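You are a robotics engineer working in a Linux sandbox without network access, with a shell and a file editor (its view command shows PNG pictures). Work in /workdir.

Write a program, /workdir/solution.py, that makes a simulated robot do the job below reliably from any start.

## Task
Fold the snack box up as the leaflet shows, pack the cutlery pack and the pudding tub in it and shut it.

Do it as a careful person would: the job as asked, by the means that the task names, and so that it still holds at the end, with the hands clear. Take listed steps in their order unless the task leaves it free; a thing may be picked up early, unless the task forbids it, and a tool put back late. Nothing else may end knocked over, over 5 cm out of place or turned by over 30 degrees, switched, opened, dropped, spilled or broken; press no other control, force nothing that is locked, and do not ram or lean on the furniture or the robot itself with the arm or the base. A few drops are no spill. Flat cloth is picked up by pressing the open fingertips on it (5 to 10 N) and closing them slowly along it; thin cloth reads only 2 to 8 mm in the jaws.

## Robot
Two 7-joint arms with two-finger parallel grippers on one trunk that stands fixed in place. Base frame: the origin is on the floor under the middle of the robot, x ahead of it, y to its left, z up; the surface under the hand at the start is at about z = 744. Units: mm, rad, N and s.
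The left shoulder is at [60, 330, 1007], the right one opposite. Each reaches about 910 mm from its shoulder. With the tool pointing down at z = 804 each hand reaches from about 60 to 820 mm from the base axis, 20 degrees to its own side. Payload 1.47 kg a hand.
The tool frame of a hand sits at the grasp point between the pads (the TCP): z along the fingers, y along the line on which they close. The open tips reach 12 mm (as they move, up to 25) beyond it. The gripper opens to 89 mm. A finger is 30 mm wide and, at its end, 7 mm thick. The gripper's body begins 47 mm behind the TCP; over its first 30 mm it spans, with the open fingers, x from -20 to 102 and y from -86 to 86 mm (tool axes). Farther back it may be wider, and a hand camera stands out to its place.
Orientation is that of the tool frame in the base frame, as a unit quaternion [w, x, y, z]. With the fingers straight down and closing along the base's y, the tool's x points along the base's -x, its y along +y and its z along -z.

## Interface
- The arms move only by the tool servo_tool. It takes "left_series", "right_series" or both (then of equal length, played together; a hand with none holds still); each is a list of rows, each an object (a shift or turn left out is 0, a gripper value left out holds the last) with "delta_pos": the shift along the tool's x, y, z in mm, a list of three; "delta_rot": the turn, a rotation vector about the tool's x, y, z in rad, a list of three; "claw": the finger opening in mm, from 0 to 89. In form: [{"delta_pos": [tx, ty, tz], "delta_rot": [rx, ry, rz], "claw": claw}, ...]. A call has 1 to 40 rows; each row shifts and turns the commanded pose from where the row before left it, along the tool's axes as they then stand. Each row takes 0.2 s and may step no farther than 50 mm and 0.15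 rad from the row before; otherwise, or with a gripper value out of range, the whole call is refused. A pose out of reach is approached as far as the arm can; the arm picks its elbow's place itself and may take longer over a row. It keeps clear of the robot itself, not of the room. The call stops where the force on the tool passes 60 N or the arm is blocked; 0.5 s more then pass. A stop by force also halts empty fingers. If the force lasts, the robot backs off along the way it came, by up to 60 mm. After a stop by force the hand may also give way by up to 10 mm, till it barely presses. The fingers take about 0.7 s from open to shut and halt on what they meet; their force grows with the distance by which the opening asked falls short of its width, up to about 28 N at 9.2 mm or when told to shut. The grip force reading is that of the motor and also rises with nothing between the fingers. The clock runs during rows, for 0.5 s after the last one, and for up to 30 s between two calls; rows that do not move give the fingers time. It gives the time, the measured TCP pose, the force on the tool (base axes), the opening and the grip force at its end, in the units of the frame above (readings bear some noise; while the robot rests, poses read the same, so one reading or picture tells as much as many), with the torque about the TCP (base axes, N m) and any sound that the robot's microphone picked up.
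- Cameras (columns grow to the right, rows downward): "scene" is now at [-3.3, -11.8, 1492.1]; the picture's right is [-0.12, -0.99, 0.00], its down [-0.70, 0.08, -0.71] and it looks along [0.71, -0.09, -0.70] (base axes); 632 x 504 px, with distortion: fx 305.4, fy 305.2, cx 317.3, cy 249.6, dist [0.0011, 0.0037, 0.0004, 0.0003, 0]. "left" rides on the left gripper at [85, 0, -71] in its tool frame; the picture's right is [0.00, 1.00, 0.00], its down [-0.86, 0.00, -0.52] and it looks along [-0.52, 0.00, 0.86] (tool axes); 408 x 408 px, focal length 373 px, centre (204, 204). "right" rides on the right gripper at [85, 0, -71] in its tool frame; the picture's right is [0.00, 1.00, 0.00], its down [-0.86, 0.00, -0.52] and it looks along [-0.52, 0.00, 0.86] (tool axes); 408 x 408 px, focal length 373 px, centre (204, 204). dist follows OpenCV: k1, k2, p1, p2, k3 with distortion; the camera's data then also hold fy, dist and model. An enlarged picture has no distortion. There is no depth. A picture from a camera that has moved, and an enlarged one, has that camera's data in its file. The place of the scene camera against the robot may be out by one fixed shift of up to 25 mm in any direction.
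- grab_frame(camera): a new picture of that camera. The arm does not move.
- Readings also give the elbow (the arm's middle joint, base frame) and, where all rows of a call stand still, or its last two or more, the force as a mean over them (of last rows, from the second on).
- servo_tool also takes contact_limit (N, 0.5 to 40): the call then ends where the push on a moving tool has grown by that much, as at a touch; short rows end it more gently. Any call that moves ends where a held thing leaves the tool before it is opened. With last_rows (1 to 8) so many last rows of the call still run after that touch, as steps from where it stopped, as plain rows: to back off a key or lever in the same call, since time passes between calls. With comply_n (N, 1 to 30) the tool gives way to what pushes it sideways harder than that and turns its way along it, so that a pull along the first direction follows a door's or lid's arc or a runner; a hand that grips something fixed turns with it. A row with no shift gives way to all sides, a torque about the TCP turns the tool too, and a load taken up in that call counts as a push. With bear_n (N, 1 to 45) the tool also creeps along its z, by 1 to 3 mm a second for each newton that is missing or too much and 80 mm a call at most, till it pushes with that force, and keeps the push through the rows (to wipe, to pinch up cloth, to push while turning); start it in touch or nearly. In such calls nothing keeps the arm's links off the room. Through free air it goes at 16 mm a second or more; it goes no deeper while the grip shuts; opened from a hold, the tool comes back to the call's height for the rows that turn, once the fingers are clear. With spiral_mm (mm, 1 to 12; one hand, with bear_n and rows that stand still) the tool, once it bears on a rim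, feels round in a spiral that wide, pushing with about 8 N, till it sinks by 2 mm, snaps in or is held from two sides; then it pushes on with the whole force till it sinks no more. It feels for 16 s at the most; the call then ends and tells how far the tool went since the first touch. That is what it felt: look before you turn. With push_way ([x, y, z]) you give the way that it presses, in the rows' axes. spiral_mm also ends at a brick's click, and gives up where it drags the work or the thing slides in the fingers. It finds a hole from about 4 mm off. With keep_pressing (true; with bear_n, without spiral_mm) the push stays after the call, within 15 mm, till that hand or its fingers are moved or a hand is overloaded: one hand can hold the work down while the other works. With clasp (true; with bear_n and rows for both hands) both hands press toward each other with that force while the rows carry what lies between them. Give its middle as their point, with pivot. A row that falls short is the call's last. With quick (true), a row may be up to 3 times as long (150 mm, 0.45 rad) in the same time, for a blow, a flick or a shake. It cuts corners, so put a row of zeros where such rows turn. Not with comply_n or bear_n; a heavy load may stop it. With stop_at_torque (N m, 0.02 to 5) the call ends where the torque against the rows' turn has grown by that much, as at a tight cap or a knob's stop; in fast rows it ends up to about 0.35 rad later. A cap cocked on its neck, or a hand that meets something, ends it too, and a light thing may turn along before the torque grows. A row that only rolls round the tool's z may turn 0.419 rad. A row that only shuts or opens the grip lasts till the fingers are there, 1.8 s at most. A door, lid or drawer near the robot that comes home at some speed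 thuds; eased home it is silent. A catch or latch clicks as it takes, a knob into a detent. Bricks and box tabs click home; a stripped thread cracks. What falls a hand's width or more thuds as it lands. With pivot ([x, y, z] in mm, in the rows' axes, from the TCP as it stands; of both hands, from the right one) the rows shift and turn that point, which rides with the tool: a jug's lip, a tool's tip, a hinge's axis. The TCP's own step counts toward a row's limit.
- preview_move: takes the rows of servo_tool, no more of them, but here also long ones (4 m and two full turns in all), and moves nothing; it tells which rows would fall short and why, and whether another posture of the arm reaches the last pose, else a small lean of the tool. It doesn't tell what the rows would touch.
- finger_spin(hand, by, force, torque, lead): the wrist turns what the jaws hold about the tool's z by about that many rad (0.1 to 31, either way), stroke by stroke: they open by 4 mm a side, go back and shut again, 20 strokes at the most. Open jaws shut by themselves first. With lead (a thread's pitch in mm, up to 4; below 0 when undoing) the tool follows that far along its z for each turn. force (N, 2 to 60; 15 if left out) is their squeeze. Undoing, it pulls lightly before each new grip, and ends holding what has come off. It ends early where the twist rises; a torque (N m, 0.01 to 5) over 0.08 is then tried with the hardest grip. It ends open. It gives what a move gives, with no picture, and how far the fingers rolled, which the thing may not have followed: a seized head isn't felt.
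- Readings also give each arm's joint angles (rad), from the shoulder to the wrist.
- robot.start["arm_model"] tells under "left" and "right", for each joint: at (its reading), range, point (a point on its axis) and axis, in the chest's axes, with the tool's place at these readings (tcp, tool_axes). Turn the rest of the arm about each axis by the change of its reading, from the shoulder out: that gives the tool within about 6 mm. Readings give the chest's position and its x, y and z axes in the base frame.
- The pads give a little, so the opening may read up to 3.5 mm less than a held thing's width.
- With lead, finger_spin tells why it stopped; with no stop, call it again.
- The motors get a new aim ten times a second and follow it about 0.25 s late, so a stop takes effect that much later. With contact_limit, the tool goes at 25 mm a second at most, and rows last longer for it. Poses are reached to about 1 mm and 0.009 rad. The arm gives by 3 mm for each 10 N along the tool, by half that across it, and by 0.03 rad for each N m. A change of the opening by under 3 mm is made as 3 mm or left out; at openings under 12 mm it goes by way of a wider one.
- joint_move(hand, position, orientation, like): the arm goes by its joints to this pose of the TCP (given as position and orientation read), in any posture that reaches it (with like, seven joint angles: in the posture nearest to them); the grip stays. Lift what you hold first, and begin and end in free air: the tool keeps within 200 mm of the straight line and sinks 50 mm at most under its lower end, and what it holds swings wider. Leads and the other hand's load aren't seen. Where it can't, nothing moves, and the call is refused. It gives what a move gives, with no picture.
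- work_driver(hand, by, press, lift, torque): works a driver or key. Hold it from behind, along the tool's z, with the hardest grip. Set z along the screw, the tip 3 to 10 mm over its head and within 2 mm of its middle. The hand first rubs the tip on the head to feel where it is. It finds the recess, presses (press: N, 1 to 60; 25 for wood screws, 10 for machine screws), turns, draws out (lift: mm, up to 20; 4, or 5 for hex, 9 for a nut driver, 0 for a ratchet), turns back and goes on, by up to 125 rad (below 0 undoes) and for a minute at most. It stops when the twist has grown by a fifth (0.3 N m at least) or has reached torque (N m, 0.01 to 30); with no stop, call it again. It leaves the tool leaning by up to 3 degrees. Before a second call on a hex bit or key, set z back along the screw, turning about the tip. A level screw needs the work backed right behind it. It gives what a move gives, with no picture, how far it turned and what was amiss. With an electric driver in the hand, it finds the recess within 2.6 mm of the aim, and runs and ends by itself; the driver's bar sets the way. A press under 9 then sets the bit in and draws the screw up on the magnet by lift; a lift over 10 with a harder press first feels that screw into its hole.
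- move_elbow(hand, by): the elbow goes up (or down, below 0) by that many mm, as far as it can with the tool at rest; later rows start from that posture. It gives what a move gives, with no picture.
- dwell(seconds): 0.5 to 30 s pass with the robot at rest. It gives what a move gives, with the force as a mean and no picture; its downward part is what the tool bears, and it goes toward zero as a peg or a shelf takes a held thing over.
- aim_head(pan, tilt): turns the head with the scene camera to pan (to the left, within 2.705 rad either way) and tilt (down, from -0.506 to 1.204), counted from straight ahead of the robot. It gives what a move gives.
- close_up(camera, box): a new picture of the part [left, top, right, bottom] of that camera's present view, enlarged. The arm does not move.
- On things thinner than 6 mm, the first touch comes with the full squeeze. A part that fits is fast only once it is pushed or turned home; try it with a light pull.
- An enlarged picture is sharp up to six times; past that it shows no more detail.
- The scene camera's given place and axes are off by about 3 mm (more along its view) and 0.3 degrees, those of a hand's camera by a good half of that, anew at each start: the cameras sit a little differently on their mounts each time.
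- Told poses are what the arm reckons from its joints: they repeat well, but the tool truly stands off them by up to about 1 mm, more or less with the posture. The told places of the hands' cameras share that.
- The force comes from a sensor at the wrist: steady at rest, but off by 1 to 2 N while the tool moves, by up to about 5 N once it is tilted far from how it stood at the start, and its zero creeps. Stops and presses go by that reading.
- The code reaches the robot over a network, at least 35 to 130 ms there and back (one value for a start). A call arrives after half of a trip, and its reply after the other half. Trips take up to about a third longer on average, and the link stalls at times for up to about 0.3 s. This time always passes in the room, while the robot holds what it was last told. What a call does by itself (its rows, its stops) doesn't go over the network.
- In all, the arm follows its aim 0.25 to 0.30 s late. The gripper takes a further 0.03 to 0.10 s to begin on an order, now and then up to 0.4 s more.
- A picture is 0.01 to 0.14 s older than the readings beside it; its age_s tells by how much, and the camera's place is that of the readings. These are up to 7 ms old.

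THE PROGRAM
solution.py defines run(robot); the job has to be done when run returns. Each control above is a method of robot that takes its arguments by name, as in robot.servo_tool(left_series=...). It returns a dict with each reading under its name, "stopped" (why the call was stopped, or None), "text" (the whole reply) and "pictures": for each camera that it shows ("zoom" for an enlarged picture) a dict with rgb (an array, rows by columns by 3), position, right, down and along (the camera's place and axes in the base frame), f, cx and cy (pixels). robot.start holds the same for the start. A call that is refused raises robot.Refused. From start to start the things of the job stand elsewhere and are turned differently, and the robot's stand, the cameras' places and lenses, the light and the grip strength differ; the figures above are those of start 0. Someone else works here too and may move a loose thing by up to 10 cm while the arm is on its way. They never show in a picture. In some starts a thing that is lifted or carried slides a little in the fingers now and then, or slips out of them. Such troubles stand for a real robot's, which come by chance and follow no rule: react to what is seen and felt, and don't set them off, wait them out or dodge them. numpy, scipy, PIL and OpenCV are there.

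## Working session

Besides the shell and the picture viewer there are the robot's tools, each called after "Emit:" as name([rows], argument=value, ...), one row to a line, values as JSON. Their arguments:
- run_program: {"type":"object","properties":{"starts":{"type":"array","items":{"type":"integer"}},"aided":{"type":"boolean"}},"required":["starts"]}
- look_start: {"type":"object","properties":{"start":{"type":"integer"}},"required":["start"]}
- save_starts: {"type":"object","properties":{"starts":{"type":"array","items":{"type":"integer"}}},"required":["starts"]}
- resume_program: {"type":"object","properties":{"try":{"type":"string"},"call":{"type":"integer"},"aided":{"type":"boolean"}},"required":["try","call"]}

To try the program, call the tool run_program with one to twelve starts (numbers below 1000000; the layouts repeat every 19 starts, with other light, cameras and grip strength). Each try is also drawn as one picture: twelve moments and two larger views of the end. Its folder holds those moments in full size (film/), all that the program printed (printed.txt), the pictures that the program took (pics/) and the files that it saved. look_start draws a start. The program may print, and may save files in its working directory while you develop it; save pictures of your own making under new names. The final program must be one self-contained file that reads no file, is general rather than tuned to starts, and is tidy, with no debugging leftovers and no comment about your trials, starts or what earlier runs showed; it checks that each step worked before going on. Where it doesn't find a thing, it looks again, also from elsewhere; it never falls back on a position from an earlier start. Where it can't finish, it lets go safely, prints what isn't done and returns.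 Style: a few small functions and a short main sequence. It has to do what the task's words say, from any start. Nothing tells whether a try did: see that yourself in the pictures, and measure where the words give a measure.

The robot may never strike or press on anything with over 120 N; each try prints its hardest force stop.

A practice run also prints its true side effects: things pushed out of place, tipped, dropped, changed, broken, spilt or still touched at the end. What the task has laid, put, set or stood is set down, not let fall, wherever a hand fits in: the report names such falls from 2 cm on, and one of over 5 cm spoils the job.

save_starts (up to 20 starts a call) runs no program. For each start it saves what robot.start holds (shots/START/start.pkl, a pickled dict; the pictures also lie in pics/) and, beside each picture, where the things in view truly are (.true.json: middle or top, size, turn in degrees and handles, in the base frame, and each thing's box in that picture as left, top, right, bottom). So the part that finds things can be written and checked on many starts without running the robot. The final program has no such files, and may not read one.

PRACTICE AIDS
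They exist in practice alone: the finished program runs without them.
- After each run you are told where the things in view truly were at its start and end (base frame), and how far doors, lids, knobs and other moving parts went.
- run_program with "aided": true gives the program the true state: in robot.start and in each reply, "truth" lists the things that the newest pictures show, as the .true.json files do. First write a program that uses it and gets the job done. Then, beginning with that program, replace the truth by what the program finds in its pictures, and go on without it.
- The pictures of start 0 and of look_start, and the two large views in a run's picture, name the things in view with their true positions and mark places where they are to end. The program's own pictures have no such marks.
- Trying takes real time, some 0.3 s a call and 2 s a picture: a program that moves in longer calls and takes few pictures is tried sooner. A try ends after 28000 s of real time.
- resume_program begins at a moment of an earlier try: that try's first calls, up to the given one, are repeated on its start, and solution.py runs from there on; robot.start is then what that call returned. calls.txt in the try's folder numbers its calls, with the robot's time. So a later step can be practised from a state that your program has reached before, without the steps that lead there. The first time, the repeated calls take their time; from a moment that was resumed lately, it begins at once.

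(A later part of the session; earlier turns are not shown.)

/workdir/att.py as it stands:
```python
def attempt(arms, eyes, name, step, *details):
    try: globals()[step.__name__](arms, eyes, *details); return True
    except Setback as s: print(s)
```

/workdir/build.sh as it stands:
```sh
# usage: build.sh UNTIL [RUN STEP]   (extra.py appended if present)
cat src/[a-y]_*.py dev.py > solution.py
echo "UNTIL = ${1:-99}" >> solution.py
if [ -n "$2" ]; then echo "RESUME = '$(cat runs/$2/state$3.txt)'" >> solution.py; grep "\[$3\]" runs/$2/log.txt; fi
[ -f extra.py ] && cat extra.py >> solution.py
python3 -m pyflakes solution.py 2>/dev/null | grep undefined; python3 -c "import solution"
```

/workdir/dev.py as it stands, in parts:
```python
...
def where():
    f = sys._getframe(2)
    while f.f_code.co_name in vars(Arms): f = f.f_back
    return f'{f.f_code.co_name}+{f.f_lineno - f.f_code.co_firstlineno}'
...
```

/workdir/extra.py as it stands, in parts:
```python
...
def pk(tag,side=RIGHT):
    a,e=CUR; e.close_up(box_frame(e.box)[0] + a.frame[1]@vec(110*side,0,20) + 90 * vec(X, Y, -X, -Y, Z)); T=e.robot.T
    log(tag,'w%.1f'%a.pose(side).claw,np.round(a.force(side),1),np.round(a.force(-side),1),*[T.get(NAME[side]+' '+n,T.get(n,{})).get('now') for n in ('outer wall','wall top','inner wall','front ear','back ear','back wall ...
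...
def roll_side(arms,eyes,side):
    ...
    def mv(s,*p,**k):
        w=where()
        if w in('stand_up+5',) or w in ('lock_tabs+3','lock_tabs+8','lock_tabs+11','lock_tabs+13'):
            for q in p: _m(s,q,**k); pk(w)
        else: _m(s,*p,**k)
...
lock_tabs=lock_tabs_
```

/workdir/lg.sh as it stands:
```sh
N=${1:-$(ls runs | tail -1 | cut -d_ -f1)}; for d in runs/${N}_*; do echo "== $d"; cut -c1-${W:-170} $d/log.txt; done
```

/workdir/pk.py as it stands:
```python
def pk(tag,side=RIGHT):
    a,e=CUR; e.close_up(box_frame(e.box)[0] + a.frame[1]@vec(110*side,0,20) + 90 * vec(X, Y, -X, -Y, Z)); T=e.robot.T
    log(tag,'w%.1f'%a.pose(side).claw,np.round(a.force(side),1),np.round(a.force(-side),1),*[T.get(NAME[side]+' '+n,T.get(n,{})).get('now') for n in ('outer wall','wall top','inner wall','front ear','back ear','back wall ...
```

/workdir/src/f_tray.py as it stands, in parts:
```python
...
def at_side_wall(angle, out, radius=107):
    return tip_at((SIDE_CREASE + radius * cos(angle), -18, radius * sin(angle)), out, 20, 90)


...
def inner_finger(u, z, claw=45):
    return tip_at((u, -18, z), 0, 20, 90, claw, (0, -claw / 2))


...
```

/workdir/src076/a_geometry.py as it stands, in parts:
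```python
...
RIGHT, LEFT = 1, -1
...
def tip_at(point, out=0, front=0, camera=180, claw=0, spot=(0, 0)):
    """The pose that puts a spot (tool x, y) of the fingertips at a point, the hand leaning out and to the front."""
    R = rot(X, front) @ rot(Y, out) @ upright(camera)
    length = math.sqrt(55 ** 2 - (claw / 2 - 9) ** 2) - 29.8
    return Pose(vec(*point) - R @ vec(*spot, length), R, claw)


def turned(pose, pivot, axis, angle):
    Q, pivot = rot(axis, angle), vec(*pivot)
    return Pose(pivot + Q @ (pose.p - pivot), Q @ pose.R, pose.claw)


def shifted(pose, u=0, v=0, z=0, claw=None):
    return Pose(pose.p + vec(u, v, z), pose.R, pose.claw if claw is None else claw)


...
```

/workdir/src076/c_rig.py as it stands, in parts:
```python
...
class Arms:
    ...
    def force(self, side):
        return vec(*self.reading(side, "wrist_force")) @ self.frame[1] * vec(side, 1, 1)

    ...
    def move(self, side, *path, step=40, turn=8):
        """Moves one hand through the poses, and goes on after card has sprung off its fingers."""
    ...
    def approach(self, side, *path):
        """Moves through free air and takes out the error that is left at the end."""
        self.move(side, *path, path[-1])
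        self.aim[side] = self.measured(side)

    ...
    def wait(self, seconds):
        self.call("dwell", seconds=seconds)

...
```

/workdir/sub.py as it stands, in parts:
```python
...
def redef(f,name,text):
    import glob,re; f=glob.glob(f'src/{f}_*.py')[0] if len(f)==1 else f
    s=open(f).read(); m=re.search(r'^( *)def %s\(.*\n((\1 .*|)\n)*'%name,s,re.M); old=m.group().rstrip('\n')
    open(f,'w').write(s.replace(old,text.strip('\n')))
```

Emit:
resume_program(try="081_start5", call=255, aided=true)

```text
start 5: the program ran to its end; ended at 747 s after 77 calls; force stops 0; side effects: snack box front is still touched; picture: runs/090_start5/film.png
truly, at the start (base frame, mm): snack box middle [550.0, -377.0, 751.0], turned -106.0 degrees; cutlery pack middle [693.0, 66.0, 766.0], turned -81.0 degrees; snack box inside top [554.0, -379.0, 752.0], turned -106.0 degrees; pudding tub middle [788.0, -32.0, 776.0], turned -169.0 degrees; snack box right front ear middle [432.0, -473.0, 751.0], turned to -0.0 degrees (shut 90.0, open 0.0); snack box right outer wall middle [514.0, -504.0, 751.0], turned to -0.0 degrees (shut 90.0, open 0.0); snack box right wall top middle [505.0, -537.0, 751.0], turned to -0.0 degrees (shut 90.0, open 0.0); snack box front wall middle [464.0, -353.0, 751.0], turned to 0.0 degrees (shut 90.0, open 0.0); snack box right inner wall middle [496.0, -568.0, 751.0], turned to 0.0 degrees (shut 90.0, open 0.0); snack box right back ear middle [601.0, -521.0, 751.0], turned to 0.0 degrees (shut 90.0, open 0.0); snack box back wall middle [636.0, -402.0, 751.0], turned to -0.0 degrees (shut 90.0, open 0.0); snack box left front ear middle [500.0, -234.0, 751.0], turned to -0.0 degrees (shut 90.0, open 0.0); snack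 box left outer wall middle [586.0, -251.0, 751.0], turned to -0.0 degrees (shut 90.0, open 0.0); snack box right lid wing middle [691.0, -538.0, 751.0], turned to 0.0 degrees (shut 90.0, open 0.0); snack box lid middle [721.0, -426.0, 751.0], turned to 0.0 degrees (shut 90.0, open 0.0); snack box left wall top middle [595.0, -218.0, 751.0], turned to 0.0 degrees (shut 90.0, open 0.0)
truly, at the end (base frame, mm): snack box middle [585.0, -238.0, 751.0], turned -97.0 degrees; snack box inside top [589.0, -238.0, 752.0], turned -97.0 degrees; snack box left front ear middle [562.0, -138.0, 782.0], turned to 95.2 degrees (shut 90.0, open 0.0); snack box front wall middle [525.0, -231.0, 782.0], turned to 86.6 degrees (shut 90.0, open 0.0); snack box left outer wall middle [600.0, -115.0, 773.0], turned to 43.2 degrees (shut 90.0, open 0.0); snack box left back ear middle [631.0, -147.0, 782.0], turned to 96.6 degrees (shut 90.0, open 0.0); snack box back wall middle [646.0, -245.0, 782.0], turned to 86.1 degrees (shut 90.0, open 0.0); snack box left inner wall middle [606.0, -68.0, 819.0], turned to 1.2 degrees (shut 90.0, open 0.0); snack box right front ear middle [540.0, -330.0, 782.0], turned to 93.2 degrees (shut 90.0, open 0.0); snack box lid middle [651.0, -246.0, 870.0], turned to 1.2 degrees (shut 90.0, open 0.0); snack box left lid wing middle [664.0, -130.0, 872.0], turned to 0.5 degrees (shut 90.0, open 0.0); snack box right inner wall middle [572.0, -348.0, 816.0], turned to 64.2 degrees (shut 90.0, open 0.0); snack box right back ear middle [608.0, -338.0, 782.0], turned to 93.6 degrees (shut 90.0, open 0.0); snack box right outer wall middle [571.0, -357.0, 776.0], turned to 51.5 degrees (shut 90.0, open 0.0); snack box right wall top middle [569.0, -376.0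, 802.0], turned to 42.4 degrees (shut 90.0, open 0.0); snack box tuck flap middle [655.0, -246.0, 955.0], turned to -0.0 degrees (shut 90.0, open 0.0)
truly, parts that move: snack box right front ear turns from 90 (shut) to 0 (open) degrees: -0 at the start, -0 to 93.2 on the way, 93.2 at the end; snack box right outer wall turns from 90 (shut) to 0 (open) degrees: -0 at the start, -0 to 90.4 on the way, 51.5 at the end; snack box right wall top turns from 90 (shut) to 0 (open) degrees: -0 at the start, -0 to 73 on the way, 42.4 at the end; snack box front wall turns from 90 (shut) to 0 (open) degrees: 0 at the start, 0 to 90.7 on the way, 86.6 at the end; snack box right inner wall turns from 90 (shut) to 0 (open) degrees: 0 at the start, 0 to 107.9 on the way, 64.2 at the end; snack box right back ear turns from 90 (shut) to 0 (open) degrees: 0 at the start, 0 to 93.6 on the way, 93.6 at the end; snack box back wall turns from 90 (shut) to 0 (open) degrees: -0 at the start, -0 to 87.8 on the way, 86.1 at the end; snack box left front ear turns from 90 (shut) to 0 (open) degrees: -0 at the start, -0 to 95.3 on the way, 95.2 at the end
the tabs did not click
```

```bash
cd /workdir; sh lg.sh | sed 's/\[[^]]*\]$//'
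```

```text
== runs/090_start5
#233 t=0 [10] lock the right wall
  box 586 -238 -96.8 err 0.5 -1.0 -0.5 z0.3 back=85 Ro=49/51 Rt=55/43 Ri=55/61 Lo=44/43 Lfe=90/95 Lbe=90/97
  back 87.4 86.2
grip0 w6.5 [ 1.4 -0.8 -1.8] [ 1.4 -0.6  1.9] 89.8 72.7 107.6 89.5 None 86.0 86.9 
grip13 w13.7 [-1.  -0.5  0.6] [-1.  -1.  -0.4] 89.5 72.0 102.6 89.5 None 85.9 86.6 
sw0 w13.7 [-0.9 -0.5 -0.2] [-0.9 -0.8 -0.1] 89.4 71.3 101.4 89.5 None 85.9 86.7 
sw2 w13.7 [-1.2 -0.  -0.6] [-0.5 -1.   0. ] 89.5 71.3 102.9 None None 85.9 86.8 
sw4 w13.7 [-0.7 -0.9 -0.1] [-0.8 -0.3 -0.6] 89.6 71.6 103.8 89.5 None 85.9 86.8 
sw5 w13.7 [-0.9 -0.2  0.4] [-0.7 -0.8 -0.5] 89.6 71.8 104.9 89.5 None 85.9 86.8 
sw6 w13.7 [-1.1 -0.3  0. ] [-0.6 -0.6 -0.5] 89.6 72.0 105.3 None None 85.9 86.8 
sw7 w13.7 [-1.2  0.1 -0.6] [-0.9 -0.5 -0.3] 89.7 72.2 106.4 None None 85.9 86.8 
sw8 w13.7 [-1.  -0.7  0.2] [-0.8 -0.8 -0.4] 89.8 72.4 107.1 89.5 None 85.9 86.8 
sw10 w13.7 [-2.3 -0.1 -0.4] [-2.  -0.5 -0.5] 89.8 72.7 107.5 None None 85.9 86.8 
sw12 w14.4 [-4.1 -0.6  0.8] [-3.5 -0.1 -0.3] 90.4 72.3 107.9 None None 85.9 86.8 
down w14.8 [-3.1 -2.6  7.6] [-3.8  0.7 -0.2] 90.4 72.8 107.4 90.0 None 85.9 86.8 
grip30 w29.5 [-1.1 -0.3 -0.2] [-0.5 -0.  -0.4] 89.4 70.0 101.7 89.5 None 85.9 86.9 
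out w29.5 [-0.3 -0.   0.2] [-0.1 -0.5 -0.3] 51.5 45.5 64.2 89.2 88.2 85.9 86.6 
!! the tabs did not click
GAVE UP
```

```bash
cd /workdir; cat att.py pk.py - > extra.py <<'E'
def stand_up(arms, side):
    ""
    start = at_side_wall(33, 25)
    arms.approach(side, shifted(start, u=50, z=90), shifted(start, u=35))
    arms.move(side, start, at_side_wall(50, 18), at_side_wall(65, 5), at_side_wall(72, 0), step=20)
    arms.move(side, *map(inner_finger, (133, 110, 85, 74,82,86,86,86), (100, 104, 103, 88,72,65,59,54)), step=12)
def roll_down(arms, side):
    zero = arms.force(side)
    for point in ((63, 45), (63, 35, 41), (68, 22, 36), (79, 20, 24), (90, 20, 13)):
        arms.move(side, inner_finger(*point), step=3)
def roll_side(arms,eyes,side):
    arms.aim[LEFT]=arms.aim[LEFT]._replace(claw=0)
    _m=arms.move; _g=arms.grip
    def mv(s,*p,**k):
        w=where()
        if w in('stand_up+5',) or w.startswith('roll_down') or w in ('lock_tabs+3','lock_tabs+8','lock_tabs+11'):
            for q in p: _m(s,q,**k); pk(w)
        else: _m(s,*p,**k)
    arms.move=mv
    stand_up(arms,side); roll_down(arms,side); lock_tabs(arms,side)
E
sh build.sh 10 081_start5 10
```

```text
#233 t=580 [10] lock the right wall
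```

Emit:
resume_program(try="081_start5", call=243, aided=true)

```text
start 5: the program ran to its end; ended at 655 s after 47 calls; force stops 0; side effects: snack box front is still touched; picture: runs/091_start5/film.png
truly, at the start (base frame, mm): snack box middle [550.0, -377.0, 751.0], turned -106.0 degrees; cutlery pack middle [693.0, 66.0, 766.0], turned -81.0 degrees; snack box inside top [554.0, -379.0, 752.0], turned -106.0 degrees; pudding tub middle [788.0, -32.0, 776.0], turned -169.0 degrees; snack box right front ear middle [432.0, -473.0, 751.0], turned to -0.0 degrees (shut 90.0, open 0.0); snack box right outer wall middle [514.0, -504.0, 751.0], turned to -0.0 degrees (shut 90.0, open 0.0); snack box right wall top middle [505.0, -537.0, 751.0], turned to -0.0 degrees (shut 90.0, open 0.0); snack box front wall middle [464.0, -353.0, 751.0], turned to 0.0 degrees (shut 90.0, open 0.0); snack box right inner wall middle [496.0, -568.0, 751.0], turned to 0.0 degrees (shut 90.0, open 0.0); snack box right back ear middle [601.0, -521.0, 751.0], turned to 0.0 degrees (shut 90.0, open 0.0); snack box back wall middle [636.0, -402.0, 751.0], turned to -0.0 degrees (shut 90.0, open 0.0); snack box left front ear middle [500.0, -234.0, 751.0], turned to -0.0 degrees (shut 90.0, open 0.0); snack box left outer wall middle [586.0, -251.0, 751.0], turned to -0.0 degrees (shut 90.0, open 0.0); snack box right lid wing middle [691.0, -538.0, 751.0], turned to 0.0 degrees (shut 90.0, open 0.0); snack box lid middle [721.0, -426.0, 751.0], turned to 0.0 degrees (shut 90.0, open 0.0); snack box left wall top middle [595.0, -218.0, 751.0], turned to 0.0 degrees (shut 90.0, open 0.0)
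truly, at the end (base frame, mm): snack box middle [585.0, -237.0, 751.0], turned -96.0 degrees; snack box inside top [589.0, -238.0, 752.0], turned -96.0 degrees; snack box left front ear middle [562.0, -138.0, 782.0], turned to 95.3 degrees (shut 90.0, open 0.0); snack box front wall middle [525.0, -231.0, 782.0], turned to 86.9 degrees (shut 90.0, open 0.0); snack box left outer wall middle [599.0, -115.0, 772.0], turned to 43.3 degrees (shut 90.0, open 0.0); snack box left back ear middle [631.0, -147.0, 783.0], turned to 96.6 degrees (shut 90.0, open 0.0); snack box back wall middle [646.0, -244.0, 782.0], turned to 84.7 degrees (shut 90.0, open 0.0); snack box left inner wall middle [604.0, -68.0, 819.0], turned to 1.2 degrees (shut 90.0, open 0.0); snack box right front ear middle [540.0, -330.0, 782.0], turned to 92.1 degrees (shut 90.0, open 0.0); snack box lid middle [654.0, -245.0, 870.0], turned to 0.1 degrees (shut 90.0, open 0.0); snack box left lid wing middle [667.0, -130.0, 871.0], turned to 0.5 degrees (shut 90.0, open 0.0); snack box right inner wall middle [573.0, -349.0, 818.0], turned to 62.5 degrees (shut 90.0, open 0.0); snack box right back ear middle [609.0, -337.0, 783.0], turned to 93.6 degrees (shut 90.0, open 0.0); snack box right outer wall middle [572.0, -357.0, 775.0], turned to 50.9 degrees (shut 90.0, open 0.0); snack box right wall top middle [569.0, -376.0, 802.0], turned to 40.0 degrees (shut 90.0, open 0.0); snack box tuck flap middle [662.0, -246.0, 955.0], turned to -0.0 degrees (shut 90.0, open 0.0)
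truly, parts that move: snack box right front ear turns from 90 (shut) to 0 (open) degrees: -0 at the start, -0 to 95.9 on the way, 92.1 at the end; snack box right outer wall turns from 90 (shut) to 0 (open) degrees: -0 at the start, -0 to 90.7 on the way, 50.9 at the end; snack box right wall top turns from 90 (shut) to 0 (open) degrees: -0 at the start, -0 to 77.2 on the way, 40 at the end; snack box front wall turns from 90 (shut) to 0 (open) degrees: 0 at the start, 0 to 87.1 on the way, 86.9 at the end; snack box right inner wall turns from 90 (shut) to 0 (open) degrees: 0 at the start, 0 to 108.1 on the way, 62.5 at the end; snack box right back ear turns from 90 (shut) to 0 (open) degrees: 0 at the start, 0 to 98.7 on the way, 93.6 at the end; snack box back wall turns from 90 (shut) to 0 (open) degrees: -0 at the start, -0 to 84.7 on the way, 84.7 at the end; snack box left front ear turns from 90 (shut) to 0 (open) degrees: -0 at the start, -0 to 95.3 on the way, 95.3 at the end
the tabs did not click
```

```bash
cd /workdir; sh lg.sh | sed 's/\[[^]]*\]$//'
```

```text
== runs/091_start5
#233 t=0 [10] lock the right wall
stand_up+5 w44.4 [ 0.5 -0.8  0. ] [ 0.  -0.8 -0.7] 77.8 4.5 4.1 93.2 93.5 81.4 86.9 
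stand_up+5 w44.4 [ 0.1 -1.1  0.6] [-0.1 -0.5 -0.7] 89.0 4.4 4.0 93.2 93.5 81.4 86.8 
stand_up+5 w44.4 [ 0.8 -0.8  0.6] [ 0.7 -0.5 -0.8] 90.7 18.1 14.0 95.9 93.5 81.4 86.9 
stand_up+5 w44.9 [ 0.2 -0.7  2.4] [ 0.3 -0.5 -0.7] 90.6 44.3 13.9 95.9 93.5 81.4 86.9 
stand_up+5 w44.9 [-0.3 -0.   2.2] [ 0.3 -1.  -0.9] 86.2 75.8 11.3 93.3 93.5 81.4 86.9 
stand_up+5 w45.1 [-1.5 -1.7  6.8] [-0.4 -1.2 -0.9] 83.9 74.0 25.8 93.2 90.9 81.4 86.9 
stand_up+5 w45.1 [-1.2 -2.7  7.6] [-1.  -0.3 -0.5] 85.1 47.1 72.1 93.2 89.1 81.6 86.9 
stand_up+5 w44.9 [-0.3 -0.8  2.5] [-0.5 -1.2 -0.1] 88.0 64.9 76.2 91.8 89.2 82.9 86.9 
roll_down+3 w44.4 [-0.4 -0.9  1.1] [-0.2 -0.5 -0.7] 86.6 62.8 63.6 91.8 89.0 82.9 86.9 
roll_down+3 w40.8 [-0.3 -0.5  0.8] [-0.1 -0.8 -0.6] 88.1 67.2 68.2 91.8 89.2 83.0 86.9 
roll_down+3 w35.5 [-0.4 -0.9  0.6] [-0.3 -0.9 -0.7] 88.5 73.2 75.2 91.3 89.3 83.0 86.9 
roll_down+3 w24.0 [ 0.2 -0.9  1.8] [ 0.1 -0.6 -0.4] 89.0 75.3 84.2 90.7 89.5 83.1 86.9 
roll_down+3 w12.0 [-0.8 -0.5  1.8] [ 0.4 -0.7 -0.8] 89.5 77.2 96.6 90.2 89.9 83.2 86.9 
lock_tabs+3 w6.5 [ 1.5 -0.  -0.9] [ 1.8 -1.4  0.1] 89.8 72.2 108.1 89.5 89.5 83.3 87.1 
lock_tabs+8 w6.5 [ 1.6 -1.4  5.3] [ 2.8 -1.   0.1] 90.0 72.2 108.1 89.6 89.6 83.4 87.0 
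lock_tabs+11 w30.0 [-0.  -0.6  0. ] [-0.2 -0.6 -0.5] 50.9 40.8 62.5 89.5 87.7 83.4 87.0 
!! the tabs did not click
GAVE UP
```

```bash
cd /workdir; cat extra5.py - > extra.py <<'E'
_sua=stand_up_again
def outer_finger(u, z, out, claw):
    return tip_at((u, -18, z), out, 20, 90, claw, (0, claw / 2))
def flatten(arms, side):
    path=[tip_at((u, -10, z), 72, 0, 90, 24, (0, 12)) for u,z in ((160,40),(135,40),(120,46),(102,48),(102,42),(102,38),(102,34),(102,30),(102,26))]
    arms.approach(side, shifted(path[0], u=50, z=90), path[0])
    for p in path[1:]:
        arms.move(side,p,step=5); pk('fl')
    arms.wait(10)
    arms.move(side,*path[3::-1],step=5); pk('rel')
    _sua(arms,side); pk('up')
stand_up_again=flatten
E
sed -i "s/ or w.startswith('roll_down')//; s/,'lock_tabs+13'//" extra.py
sh build.sh 10 081_start5 10
```

```text
#233 t=580 [10] lock the right wall
```

Emit:
resume_program(try="081_start5", call=255, aided=true)

```text
start 5: the program ran to its end; ended at 761 s after 83 calls; force stops 0; side effects: snack box front is still touched; picture: runs/092_start5/film.png
truly, at the start (base frame, mm): snack box middle [550.0, -377.0, 751.0], turned -106.0 degrees; cutlery pack middle [693.0, 66.0, 766.0], turned -81.0 degrees; snack box inside top [554.0, -379.0, 752.0], turned -106.0 degrees; pudding tub middle [788.0, -32.0, 776.0], turned -169.0 degrees; snack box right front ear middle [432.0, -473.0, 751.0], turned to -0.0 degrees (shut 90.0, open 0.0); snack box right outer wall middle [514.0, -504.0, 751.0], turned to -0.0 degrees (shut 90.0, open 0.0); snack box right wall top middle [505.0, -537.0, 751.0], turned to -0.0 degrees (shut 90.0, open 0.0); snack box front wall middle [464.0, -353.0, 751.0], turned to 0.0 degrees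 (shut 90.0, open 0.0); snack box right inner wall middle [496.0, -568.0, 751.0], turned to 0.0 degrees (shut 90.0, open 0.0); snack box right back ear middle [601.0, -521.0, 751.0], turned to 0.0 degrees (shut 90.0, open 0.0); snack box back wall middle [636.0, -402.0, 751.0], turned to -0.0 degrees (shut 90.0, open 0.0); snack box left front ear middle [500.0, -234.0, 751.0], turned to -0.0 degrees (shut 90.0, open 0.0); snack box left outer wall middle [586.0, -251.0, 751.0], turned to -0.0 degrees (shut 90.0, open 0.0); snack box right lid wing middle [691.0, -538.0, 751.0], turned to 0.0 degrees (shut 90.0, open 0.0); snack box lid middle [721.0, -426.0, 751.0], turned to 0.0 degrees (shut 90.0, open 0.0); snack box left wall top middle [595.0, -218.0, 751.0], turned to 0.0 degrees (shut 90.0, open 0.0)
truly, at the end (base frame, mm): snack box middle [585.0, -237.0, 751.0], turned -97.0 degrees; snack box inside top [589.0, -238.0, 752.0], turned -97.0 degrees; snack box left front ear middle [563.0, -138.0, 782.0], turned to 95.2 degrees (shut 90.0, open 0.0); snack box front wall middle [526.0, -230.0, 782.0], turned to 87.0 degrees (shut 90.0, open 0.0); snack box left outer wall middle [600.0, -114.0, 772.0], turned to 43.1 degrees (shut 90.0, open 0.0); snack box left back ear middle [631.0, -146.0, 782.0], turned to 96.6 degrees (shut 90.0, open 0.0); snack box back wall middle [645.0, -244.0, 782.0], turned to 86.9 degrees (shut 90.0, open 0.0); snack box left inner wall middle [605.0, -67.0, 818.0], turned to 1.2 degrees (shut 90.0, open 0.0); snack box right front ear middle [540.0, -331.0, 782.0], turned to 89.5 degrees (shut 90.0, open 0.0); snack box lid middle [649.0, -245.0, 870.0], turned to 1.1 degrees (shut 90.0, open 0.0); snack box right inner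 wall middle [574.0, -331.0, 784.0], turned to 104.3 degrees (shut 90.0, open 0.0); snack box left lid wing middle [662.0, -130.0, 872.0], turned to 0.5 degrees (shut 90.0, open 0.0); snack box right wall top middle [574.0, -335.0, 814.0], turned to 73.1 degrees (shut 90.0, open 0.0); snack box right outer wall middle [573.0, -337.0, 782.0], turned to 89.6 degrees (shut 90.0, open 0.0); snack box tuck flap middle [652.0, -245.0, 955.0], turned to -0.0 degrees (shut 90.0, open 0.0); snack box right lid wing middle [631.0, -359.0, 872.0], turned to 10.4 degrees (shut 90.0, open 0.0)
truly, parts that move: snack box right front ear turns from 90 (shut) to 0 (open) degrees: -0 at the start, -0 to 93.2 on the way, 89.5 at the end; snack box right outer wall turns from 90 (shut) to 0 (open) degrees: -0 at the start, -0 to 90 on the way, 89.6 at the end; snack box right wall top turns from 90 (shut) to 0 (open) degrees: -0 at the start, -0 to 81.5 on the way, 73.1 at the end; snack box front wall turns from 90 (shut) to 0 (open) degrees: 0 at the start, 0 to 91.1 on the way, 87 at the end; snack box right inner wall turns from 90 (shut) to 0 (open) degrees: 0 at the start, 0 to 107.8 on the way, 104.3 at the end; snack box right back ear turns from 90 (shut) to 0 (open) degrees: 0 at the start, 0 to 93.6 on the way, 93.6 at the end; snack box back wall turns from 90 (shut) to 0 (open) degrees: -0 at the start, -0 to 89.3 on the way, 86.9 at the end; snack box left front ear turns from 90 (shut) to 0 (open) degrees: -0 at the start, -0 to 95.3 on the way, 95.2 at the end
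the tabs did not click
```

```bash
cd /workdir; sh lg.sh | sed 's/\[[^]]*\]$//'
```

```text
== runs/092_start5
#233 t=0 [10] lock the right wall
  box 586 -238 -96.7 err 0.8 -1.0 -0.4 z0.3 back=85 Ro=49/51 Rt=55/43 Ri=55/61 Lo=43/43 Lfe=90/95
  back 90.2 88.9
fl w24.0 [ 0.5 -1.1  0.6] [-0.4 -0.8  0.7] 50.2 44.4 61.2 92.9 93.5 88.9 87.1 
fl w24.0 [ 1.1 -1.4  0.6] [-0.3 -0.6  0.8] 66.0 44.4 61.2 92.9 None 88.9 87.1 
fl w24.0 [ 1.4 -1.   0.5] [ 0.3 -0.7  0.9] 87.4 44.4 61.1 92.9 None 88.9 87.1 
fl w24.0 [ 1.1 -1.8  1.7] [ 0.1 -0.  -0.5] 86.5 45.6 61.0 92.9 None 88.8 87.1 
fl w23.6 [ 4.1 -4.9 10.4] [ 1.  -0.8  0.2] 84.2 62.1 61.3 89.5 None 88.7 87.1 
fl w25.6 [ 3.3 -5.5 13.9] [ 0.5 -0.2  0.3] 85.1 68.4 56.4 89.1 None 88.7 87.1 
fl w26.4 [ 4.5 -8.2 20.8] [ 1.   0.3 -0.4] 84.7 75.7 43.2 89.0 None 88.7 87.1 
fl w27.1 [  5.4 -10.8  28.1] [ 0.3  1.1 -0.5] 84.6 78.3 38.6 89.1 None 88.7 87.1 
  stop#281 mv+4 stopped in row 8 (right hand): the held thing left the tool; the commanded pose is now the
rel w24.0 [ 0.3 -1.4  0.7] [-0.3 -1.   2.8] 51.0 47.4 54.8 89.0 89.2 87.7 87.0 
up w48.0 [ 0.3 -0.4  0.5] [0.4 0.1 1.1] 84.8 47.3 56.1 93.2 None 87.2 87.0 
lock_tabs+3 w6.5 [ 0.8 -0.2 -3.5] [ 0.8 -0.8  2.5] 89.8 72.6 107.7 89.5 None 86.9 87.2 
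grip0 w6.5 [-0.1 -0.6 -3.3] [-0.2 -0.2  2.2] 89.8 72.4 107.8 89.5 None 86.9 87.2 
lock_tabs+8 w6.5 [ 0.5 -2.3  3.6] [ 0.6 -0.3  2.1] 89.8 72.6 107.6 89.5 None 86.9 87.1 
grip9 w8.8 [-0.7 -0.4  0.1] [-1.  -0.3  1.9] 89.6 73.7 104.2 89.5 None 86.9 87.0 
grip30 w29.5 [-0.1 -0.3  0.4] [ 0.4 -0.6  2.1] 89.6 73.2 104.7 89.5 None 86.9 86.9 
lock_tabs+11 w29.5 [ 0.4 -0.3  0. ] [-0.8  0.2  1.6] 89.6 73.1 104.7 89.5 None 86.9 87.0 
!! the tabs did not click
GAVE UP
```

```bash
cd /workdir; sed -i "s/(102,48),(102,42),(102,38),(102,34),(102,30),(102,26)/(98,49),(97,42),(96,38),(95,34),(95,30)/" extra.py
sh build.sh 10 081_start5 10
```

```text
#233 t=580 [10] lock the right wall
```

Emit:
resume_program(try="081_start5", call=255, aided=true)

```text
start 5: the program ran to its end; ended at 761 s after 81 calls; force stops 0; side effects: none; picture: runs/093_start5/film.png
truly, at the start (base frame, mm): snack box middle [550.0, -377.0, 751.0], turned -106.0 degrees; cutlery pack middle [693.0, 66.0, 766.0], turned -81.0 degrees; snack box inside top [554.0, -379.0, 752.0], turned -106.0 degrees; pudding tub middle [788.0, -32.0, 776.0], turned -169.0 degrees; snack box right front ear middle [432.0, -473.0, 751.0], turned to -0.0 degrees (shut 90.0, open 0.0); snack box right outer wall middle [514.0, -504.0, 751.0], turned to -0.0 degrees (shut 90.0, open 0.0); snack box right wall top middle [505.0, -537.0, 751.0], turned to -0.0 degrees (shut 90.0, open 0.0); snack box front wall middle [464.0, -353.0, 751.0], turned to 0.0 degrees (shut 90.0, open 0.0); snack box right inner wall middle [496.0, -568.0, 751.0], turned to 0.0 degrees (shut 90.0, open 0.0); snack box right back ear middle [601.0, -521.0, 751.0], turned to 0.0 degrees (shut 90.0, open 0.0); snack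 box back wall middle [636.0, -402.0, 751.0], turned to -0.0 degrees (shut 90.0, open 0.0); snack box left front ear middle [500.0, -234.0, 751.0], turned to -0.0 degrees (shut 90.0, open 0.0); snack box left outer wall middle [586.0, -251.0, 751.0], turned to -0.0 degrees (shut 90.0, open 0.0); snack box right lid wing middle [691.0, -538.0, 751.0], turned to 0.0 degrees (shut 90.0, open 0.0); snack box lid middle [721.0, -426.0, 751.0], turned to 0.0 degrees (shut 90.0, open 0.0); snack box left wall top middle [595.0, -218.0, 751.0], turned to 0.0 degrees (shut 90.0, open 0.0)
truly, at the end (base frame, mm): snack box middle [585.0, -238.0, 751.0], turned -96.0 degrees; cutlery pack middle [693.0, 66.0, 766.0], turned -81.0 degrees; snack box inside top [589.0, -238.0, 752.0], turned -96.0 degrees; pudding tub middle [788.0, -32.0, 776.0], turned -169.0 degrees; snack box left inner wall middle [604.0, -68.0, 818.0], turned to 1.2 degrees (shut 90.0, open 0.0); snack box right lid wing middle [631.0, -359.0, 872.0], turned to 10.4 degrees (shut 90.0, open 0.0); snack box left lid wing middle [661.0, -130.0, 872.0], turned to 0.5 degrees (shut 90.0, open 0.0); snack box left wall top middle [602.0, -91.0, 795.0], turned to 1.2 degrees (shut 90.0, open 0.0); snack box right wall top middle [574.0, -336.0, 813.0], turned to 88.3 degrees (shut 90.0, open 0.0); snack box left outer wall middle [599.0, -115.0, 772.0], turned to 43.2 degrees (shut 90.0, open 0.0); white kitchen board middle [739.0, 40.0, 754.0], turned -169.0 degrees; snack box right outer wall middle [574.0, -338.0, 782.0], turned to 89.5 degrees (shut 90.0, open 0.0); snack box left front ear middle [562.0, -138.0, 782.0], turned to 95.2 degrees (shut 90.0, open 0.0); snack box right inner wall middle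 [574.0, -333.0, 783.0], turned to 91.0 degrees (shut 90.0, open 0.0); snack box left back ear middle [630.0, -147.0, 782.0], turned to 96.6 degrees (shut 90.0, open 0.0); snack box tuck flap middle [651.0, -245.0, 955.0], turned to -0.0 degrees (shut 90.0, open 0.0)
truly, parts that move: snack box right front ear turns from 90 (shut) to 0 (open) degrees: -0 at the start, -0 to 92.8 on the way, 89.5 at the end; snack box right outer wall turns from 90 (shut) to 0 (open) degrees: -0 at the start, -0 to 90.5 on the way, 89.5 at the end; snack box right wall top turns from 90 (shut) to 0 (open) degrees: -0 at the start, -0 to 102.7 on the way, 88.3 at the end; snack box front wall turns from 90 (shut) to 0 (open) degrees: 0 at the start, 0 to 91.1 on the way, 87.1 at the end; snack box right inner wall turns from 90 (shut) to 0 (open) degrees: 0 at the start, 0 to 107.3 on the way, 91 at the end; snack box right back ear turns from 90 (shut) to 0 (open) degrees: 0 at the start, 0 to 93.6 on the way, 92.9 at the end; snack box back wall turns from 90 (shut) to 0 (open) degrees: -0 at the start, -0 to 89.6 on the way, 87 at the end; snack box left front ear turns from 90 (shut) to 0 (open) degrees: -0 at the start, -0 to 95.3 on the way, 95.2 at the end
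```

```bash
cd /workdir; sh lg.sh | sed 's/\[[^]]*\]$//'
```

```text
== runs/093_start5
#233 t=0 [10] lock the right wall
  box 586 -238 -96.7 err 0.8 -1.0 -0.4 z0.3 back=85 Ro=49/51 Rt=55/44 Ri=55/61 Lo=43/43 Lfe=90/95 Lbe=90/97
  back 90.6 88.9
fl w24.0 [ 0.8 -1.6 -0.1] [-0.4 -0.5 -0.3] 50.3 44.8 61.2 92.8 93.5 88.7 87.0 
fl w24.0 [ 1.2 -1.4  1.1] [ 0.2 -0.4 -0.3] 67.1 44.8 61.2 92.8 None 88.7 87.0 
fl w24.4 [ 3.2 -0.6 -0.3] [ 2.7 -1.3  0. ] 90.5 44.8 61.1 92.8 None 88.7 87.3 
fl w24.4 [ 4.2 -0.8  2.3] [ 2.6 -1.1 -0.2] 90.5 44.8 61.1 92.8 None 88.7 87.0 
fl w25.6 [ 4.8 -2.1  6.1] [ 2.6 -0.9  0. ] 90.4 61.9 61.1 92.8 None 88.7 87.0 
fl w26.4 [ 4.7 -3.   7.7] [ 2.6 -0.9  0. ] 90.4 102.1 60.3 91.7 None 88.7 87.0 
fl w26.8 [ 6.  -5.4 15.6] [ 2.7 -0.5 -0.4] 90.4 102.4 60.0 91.8 None 88.7 87.0 
  stop#279 mv+4 stopped in row 5 (right hand): the held thing left the tool; the commanded pose is now the
rel w23.6 [ 0.3 -1.4  0.6] [-0.2 -0.7 -0.3] 51.6 56.2 56.1 89.3 91.5 88.6 86.9 
up w48.0 [ 0.5 -0.7  0. ] [ 0.2 -0.5 -0.6] 86.5 56.2 56.1 92.7 None 87.5 87.0 
lock_tabs+3 w6.5 [ 2.1 -0.3 -1. ] [ 2.  -0.8  0.9] 89.8 74.2 106.0 89.5 None 87.0 87.1 
grip0 w6.5 [ 2.3 -0.6 -1.6] [ 2.2 -0.5  1.4] 89.8 74.2 106.0 89.5 None 87.0 87.1 
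lock_tabs+8 w6.5 [ 2.  -2.8  3.6] [ 1.3  0.3 -0.4] 89.9 74.3 105.9 89.6 None 87.0 87.0 
grip9 w9.2 [-0.5 -0.9  0.1] [-0.3 -0.7 -0.5] 89.6 81.0 98.3 89.5 None 87.0 87.0 
grip30 w30.0 [-0.5 -0.8  0. ] [-0.3 -0.7 -0.6] 89.6 81.2 98.0 89.5 None 87.0 87.0 
lock_tabs+11 w30.0 [-0.4 -0.3  0.2] [-0.5 -0.5 -0.5] 89.6 81.6 97.7 89.5 None 87.0 87.0 
  heard#307 mv+4 CC 
  box 586 -239 -97.1 err 0.8 -1.0 -0.8 z0.3 back=88 Rw=0/10 Lo=43/43 Lfe=90/95 Lbe=90/97
END #314 t=761
```

```bash
cd /workdir; cat sub.py; python3 - <<'E'
from sub import *
redef('f','stand_up_again','''def stand_up_again(arms, side):
    """Stands up a side wall that has sprung open, and presses its top strip flat with the upper finger."""
    def lower_finger(u, z, out=72, front=0, claw=24):
        return tip_at((u, -18, z), out, front, 90, claw, (0, claw / 2))

    arms.approach(side, lower_finger(225, 130), lower_finger(175, 40))
    arms.move(side, *map(lower_finger, (135, 120, 98, 97, 95), (40, 46, 49, 42, 31)), step=5)
    arms.wait(10)
    arms.move(side, lower_finger(101, 49), lower_finger(105, 50, 35, 20, 70), lower_finger(105, 54, 15, 20, 48), step=5, turn=4)
''')
E
cp extra5.py extra.py; sed -i "s/ or w.startswith('roll_down')//; s/,'lock_tabs+13'//" extra.py
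sh build.sh 11 081_start5 10; grep -n -B4 -A14 'def stand_up_again' src/f_tray.py
```

```text
def sub(f,a,b):
    import glob; f=glob.glob(f'src/{f}_*.py')[0] if len(f)==1 else f
    s=open(f).read(); assert s.count(a)==1,(s.count(a),a); open(f,'w').write(s.replace(a,b))
def redef(f,name,text):
    import glob,re; f=glob.glob(f'src/{f}_*.py')[0] if len(f)==1 else f
    s=open(f).read(); m=re.search(r'^( *)def %s\(.*\n((\1 .*|)\n)*'%name,s,re.M); old=m.group().rstrip('\n')
    open(f,'w').write(s.replace(old,text.strip('\n')))
#233 t=580 [10] lock the right wall
194-    arms.move(side, start, at_side_wall(50, 18), at_side_wall(65, 5), at_side_wall(72, 0), step=20)
195-    arms.move(side, *map(inner_finger, (133, 110, 85, 68, 60), (100, 104, 103, 90, 72)), step=12)
196-
197-
198:def stand_up_again(arms, side):
199-    """Stands up a side wall that has sprung open, and presses its top strip flat with the upper finger."""
200-    def lower_finger(u, z, out=72, front=0, claw=24):
201-        return tip_at((u, -18, z), out, front, 90, claw, (0, claw / 2))
202-
203-    arms.approach(side, lower_finger(225, 130), lower_finger(175, 40))
204-    arms.move(side, *map(lower_finger, (135, 120, 98, 97, 95), (40, 46, 49, 42, 31)), step=5)
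205-    arms.wait(10)
206-    arms.move(side, lower_finger(101, 49), lower_finger(105, 50, 35, 20, 70), lower_finger(105, 54, 15, 20, 48), step=5, turn=4)
207-
208-
209-def roll_down(arms, side):
210-    zero = arms.force(side)
211-    for point in ((60, 60), (60, 50), (63, 35, 41), (68, 22, 36), (79, 20, 24), (90, 20, 13)):
212-        arms.move(side, inner_finger(*point), step=3)
```

Emit:
resume_program(try="081_start5", call=255, aided=true)

```text
start 5: the program ran to its end; ended at 748 s after 62 calls; force stops 0; side effects: snack box front is still touched; picture: runs/094_start5/film.png
truly, at the start (base frame, mm): snack box middle [550.0, -377.0, 751.0], turned -106.0 degrees; cutlery pack middle [693.0, 66.0, 766.0], turned -81.0 degrees; snack box inside top [554.0, -379.0, 752.0], turned -106.0 degrees; pudding tub middle [788.0, -32.0, 776.0], turned -169.0 degrees; snack box right front ear middle [432.0, -473.0, 751.0], turned to -0.0 degrees (shut 90.0, open 0.0); snack box right outer wall middle [514.0, -504.0, 751.0], turned to -0.0 degrees (shut 90.0, open 0.0); snack box right wall top middle [505.0, -537.0, 751.0], turned to -0.0 degrees (shut 90.0, open 0.0); snack box front wall middle [464.0, -353.0, 751.0], turned to 0.0 degrees (shut 90.0, open 0.0); snack box right inner wall middle [496.0, -568.0, 751.0], turned to 0.0 degrees (shut 90.0, open 0.0); snack box right back ear middle [601.0, -521.0, 751.0], turned to 0.0 degrees (shut 90.0, open 0.0); snack box back wall middle [636.0, -402.0, 751.0], turned to -0.0 degrees (shut 90.0, open 0.0); snack box left front ear middle [500.0, -234.0, 751.0], turned to -0.0 degrees (shut 90.0, open 0.0); snack box left outer wall middle [586.0, -251.0, 751.0], turned to -0.0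 degrees (shut 90.0, open 0.0); snack box right lid wing middle [691.0, -538.0, 751.0], turned to 0.0 degrees (shut 90.0, open 0.0); snack box lid middle [721.0, -426.0, 751.0], turned to 0.0 degrees (shut 90.0, open 0.0); snack box left wall top middle [595.0, -218.0, 751.0], turned to 0.0 degrees (shut 90.0, open 0.0)
truly, at the end (base frame, mm): snack box middle [586.0, -237.0, 751.0], turned -97.0 degrees; snack box inside top [590.0, -238.0, 752.0], turned -97.0 degrees; snack box left front ear middle [563.0, -138.0, 782.0], turned to 95.2 degrees (shut 90.0, open 0.0); snack box front wall middle [526.0, -231.0, 782.0], turned to 86.9 degrees (shut 90.0, open 0.0); snack box left outer wall middle [600.0, -115.0, 772.0], turned to 43.2 degrees (shut 90.0, open 0.0); snack box left back ear middle [632.0, -147.0, 783.0], turned to 96.6 degrees (shut 90.0, open 0.0); snack box back wall middle [647.0, -244.0, 782.0], turned to 83.7 degrees (shut 90.0, open 0.0); snack box left inner wall middle [605.0, -68.0, 818.0], turned to 1.2 degrees (shut 90.0, open 0.0); snack box right front ear middle [540.0, -331.0, 782.0], turned to 89.5 degrees (shut 90.0, open 0.0); snack box lid middle [656.0, -245.0, 870.0], turned to 0.4 degrees (shut 90.0, open 0.0); snack box left lid wing middle [670.0, -130.0, 871.0], turned to 0.5 degrees (shut 90.0, open 0.0); snack box right inner wall middle [573.0, -345.0, 813.0], turned to 49.2 degrees (shut 90.0, open 0.0); snack box right outer wall middle [572.0, -357.0, 775.0], turned to 51.6 degrees (shut 90.0, open 0.0); snack box right wall top middle [570.0, -375.0, 802.0], turned to 61.5 degrees (shut 90.0, open 0.0); snack box tuck flap middle [665.0, -246.0, 954.0], turned to -0.0 degrees (shut 90.0, open 0.0); snack box right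 lid wing middle [634.0, -357.0, 872.0], turned to 25.7 degrees (shut 90.0, open 0.0)
truly, parts that move: snack box right front ear turns from 90 (shut) to 0 (open) degrees: -0 at the start, -0 to 93.2 on the way, 89.5 at the end; snack box right outer wall turns from 90 (shut) to 0 (open) degrees: -0 at the start, -0 to 90.4 on the way, 51.6 at the end; snack box right wall top turns from 90 (shut) to 0 (open) degrees: -0 at the start, -0 to 103.1 on the way, 61.5 at the end; snack box front wall turns from 90 (shut) to 0 (open) degrees: 0 at the start, 0 to 91.3 on the way, 86.9 at the end; snack box right inner wall turns from 90 (shut) to 0 (open) degrees: 0 at the start, 0 to 117.9 on the way, 49.2 at the end; snack box right back ear turns from 90 (shut) to 0 (open) degrees: 0 at the start, 0 to 96.9 on the way, 89.9 at the end; snack box back wall turns from 90 (shut) to 0 (open) degrees: -0 at the start, -0 to 89.5 on the way, 83.7 at the end; snack box left front ear turns from 90 (shut) to 0 (open) degrees: -0 at the start, -0 to 95.3 on the way, 95.2 at the end
the tabs did not click
```

```bash
cd /workdir; sh lg.sh | sed 's/\[[^]]*\]$//'
```

```text
== runs/094_start5
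#233 t=0 [10] lock the right wall
  box 586 -238 -96.8 err 0.5 -1.0 -0.5 z0.3 back=85 Ro=49/51 Rt=55/43 Ri=55/61 Lo=44/43 Lfe=90/95 Lbe=90/97
  back 90.2 88.7
lock_tabs+3 w6.5 [ 0.3 -0.4 -3.1] [ 0.9 -0.6  2.7] 90.1 62.1 117.8 89.6 None 82.2 87.0 
grip0 w6.5 [ 0.8 -0.5 -3.3] [ 1.2 -0.6  2.8] 90.1 62.0 117.9 89.6 None 82.3 87.0 
lock_tabs+8 w6.5 [ 0.7 -1.1  3.1] [ 1.  -0.6  0.8] 90.1 62.5 117.5 89.6 None 82.7 87.0 
grip9 w8.4 [-0.6 -0.4 -0.1] [-0.5 -0.5 -0.4] 89.9 68.9 110.0 89.7 None 83.1 86.9 
grip30 w29.5 [-0.4 -0.3  0.2] [-0.3 -0.5 -0.5] 89.2 70.2 97.0 89.5 None 83.2 86.9 
lock_tabs+11 w29.5 [-0.3 -0.5  0.2] [ 0.1 -0.4 -0.5] 85.7 58.6 65.4 89.5 None 83.2 86.9 
!! the tabs did not click
GAVE UP
```

```bash
cd /workdir; python3 - <<'E'
from sub import *
redef('f','stand_up_again','''def stand_up_again(arms, side):
    """Stands up a side wall that has sprung open, and presses its top strip flat with the upper finger."""
    def lower_finger(u, z, out=66, front=0, claw=24, yaw=-25):
        return turned(tip_at((u, -30, z), out, front, 90, claw, (-15, claw / 2)), (u, -30, z), Z, yaw)

    arms.approach(side, lower_finger(225, 130), lower_finger(175, 40))
    arms.move(side, *map(lower_finger, (135, 120, 98, 97, 95), (40, 46, 49, 42, 31)), step=5)
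    arms.wait(10)
    way_over = lower_finger(101, 49), lower_finger(104, 46, 35, 20, 70, -15), lower_finger(105, 49, 15, 20, 48, -5)
    arms.move(side, *way_over, step=5, turn=4)
''')
E
sh build.sh 11 081_start5 10
```

```text
#233 t=580 [10] lock the right wall
```

Emit:
resume_program(try="081_start5", call=255, aided=true)

```text
start 5: the program ran to its end; ended at 814 s after 93 calls; force stops 0; side effects: snack box front is still touched; snack box left side is still touched; snack box left inner is still touched; picture: runs/095_start5/film.png
truly, at the start (base frame, mm): snack box middle [550.0, -377.0, 751.0], turned -106.0 degrees; cutlery pack middle [693.0, 66.0, 766.0], turned -81.0 degrees; snack box inside top [554.0, -379.0, 752.0], turned -106.0 degrees; pudding tub middle [788.0, -32.0, 776.0], turned -169.0 degrees; snack box right front ear middle [432.0, -473.0, 751.0], turned to -0.0 degrees (shut 90.0, open 0.0); snack box right outer wall middle [514.0, -504.0, 751.0], turned to -0.0 degrees (shut 90.0, open 0.0); snack box right wall top middle [505.0, -537.0, 751.0], turned to -0.0 degrees (shut 90.0, open 0.0); snack box front wall middle [464.0, -353.0, 751.0], turned to 0.0 degrees (shut 90.0, open 0.0); snack box right inner wall middle [496.0, -568.0, 751.0], turned to 0.0 degrees (shut 90.0, open 0.0); snack box right back ear middle [601.0, -521.0, 751.0], turned to 0.0 degrees (shut 90.0, open 0.0); snack box back wall middle [636.0, -402.0, 751.0], turned to -0.0 degrees (shut 90.0, open 0.0); snack box left front ear middle [500.0, -234.0, 751.0], turned to -0.0 degrees (shut 90.0, open 0.0); snack box left outer wall middle [586.0, -251.0, 751.0], turned to -0.0 degrees (shut 90.0, open 0.0); snack box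 right lid wing middle [691.0, -538.0, 751.0], turned to 0.0 degrees (shut 90.0, open 0.0); snack box lid middle [721.0, -426.0, 751.0], turned to 0.0 degrees (shut 90.0, open 0.0); snack box left wall top middle [595.0, -218.0, 751.0], turned to 0.0 degrees (shut 90.0, open 0.0)
truly, at the end (base frame, mm): snack box middle [585.0, -239.0, 751.0], turned -98.0 degrees; snack box inside top [589.0, -240.0, 752.0], turned -98.0 degrees; snack box right front ear middle [538.0, -332.0, 782.0], turned to 89.5 degrees (shut 90.0, open 0.0); snack box left front ear middle [564.0, -141.0, 782.0], turned to 97.9 degrees (shut 90.0, open 0.0); snack box front wall middle [526.0, -231.0, 782.0], turned to 87.2 degrees (shut 90.0, open 0.0); snack box left outer wall middle [599.0, -140.0, 782.0], turned to 90.7 degrees (shut 90.0, open 0.0); snack box right inner wall middle [572.0, -334.0, 783.0], turned to 90.6 degrees (shut 90.0, open 0.0); snack box right outer wall middle [572.0, -339.0, 782.0], turned to 89.5 degrees (shut 90.0, open 0.0); snack box right wall top middle [572.0, -337.0, 813.0], turned to 88.7 degrees (shut 90.0, open 0.0); snack box left back ear middle [632.0, -149.0, 782.0], turned to 97.1 degrees (shut 90.0, open 0.0); snack box lid middle [649.0, -248.0, 870.0], turned to 0.7 degrees (shut 90.0, open 0.0); snack box back wall middle [645.0, -247.0, 782.0], turned to 87.0 degrees (shut 90.0, open 0.0); snack box right lid wing middle [629.0, -362.0, 872.0], turned to 10.3 degrees (shut 90.0, open 0.0); snack box tuck flap middle [653.0, -248.0, 956.0], turned to -0.0 degrees (shut 90.0, open 0.0); white kitchen board middle [739.0, 40.0, 754.0], turned -169.0 degrees; steel sleeve middle [608.0, -345.0, 439.0], turned -103.0 degrees
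truly, parts that move: snack box right front ear turns from 90 (shut) to 0 (open) degrees: -0 at the start, -0 to 93 on the way, 89.5 at the end; snack box right outer wall turns from 90 (shut) to 0 (open) degrees: -0 at the start, -0 to 90.5 on the way, 89.5 at the end; snack box right wall top turns from 90 (shut) to 0 (open) degrees: -0 at the start, -0 to 95.9 on the way, 88.7 at the end; snack box front wall turns from 90 (shut) to 0 (open) degrees: 0 at the start, 0 to 90.9 on the way, 87.2 at the end; snack box right inner wall turns from 90 (shut) to 0 (open) degrees: 0 at the start, 0 to 107.3 on the way, 90.6 at the end; snack box right back ear turns from 90 (shut) to 0 (open) degrees: 0 at the start, 0 to 93.7 on the way, 89.6 at the end; snack box back wall turns from 90 (shut) to 0 (open) degrees: -0 at the start, -0 to 89.3 on the way, 87 at the end; snack box left front ear turns from 90 (shut) to 0 (open) degrees: -0 at the start, -0 to 147.5 on the way, 97.9 at the end
the inner wall is caught
```

```bash
cd /workdir; sh lg.sh | sed 's/\[[^]]*\]$//'
```

```text
== runs/095_start5
#233 t=0 [10] lock the right wall
  box 586 -238 -96.9 err 0.5 -1.0 -0.6 z0.3 back=85 Ro=49/51 Rt=55/43 Ri=55/61 Lo=44/43 Lfe=90/95
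  back 90.4 88.7
lock_tabs+3 w6.5 [ 1.5  0.4 -0.8] [ 1.9 -1.   0.9] 89.9 73.4 106.9 89.6 None 86.7 87.4 
grip0 w6.5 [ 1.7 -0.2 -1.2] [ 2.1 -0.7  1.3] 89.8 73.4 106.9 89.5 None 86.7 87.4 
lock_tabs+8 w6.5 [ 2.6 -2.5  5.3] [ 2.2 -0.3 -0.3] 90.0 73.5 106.8 89.6 None 86.7 87.2 
grip9 w8.8 [-0.1 -0.3  0.2] [-0.1 -0.4 -0.2] 89.6 77.3 101.9 89.5 None 86.7 86.8 
grip30 w29.5 [ 0.  -0.2  0.4] [-0.2 -0.4 -0.2] 89.6 77.5 101.7 89.5 None 86.7 86.8 
lock_tabs+11 w29.5 [-0.1 -0.6  0.3] [-0.1 -0.2 -0.4] 89.6 77.9 101.3 89.5 None 86.7 86.8 
  heard#289 mv+4 CC 
  box 585 -239 -97.5 err 0.2 -1.2 -0.7 z0.3 back=88 Rw=0/10 Lo=43/43 Lfe=90/95 Lbe=90/97
#296 t=751 [11] lock the left wall
grip44 w43.9 [-0.2 -0.5  0.4] [-0.2 -0.4 -0.2] 89.5 88.7 90.6 89.5 None 87.1 87.0 
grip0 w1.9 [ 0.2 -0.9  0.7] [-0.1  0.  -0.4] 89.5 88.7 90.6 None None 87.2 87.3 
!! the inner wall is caught
GAVE UP
```

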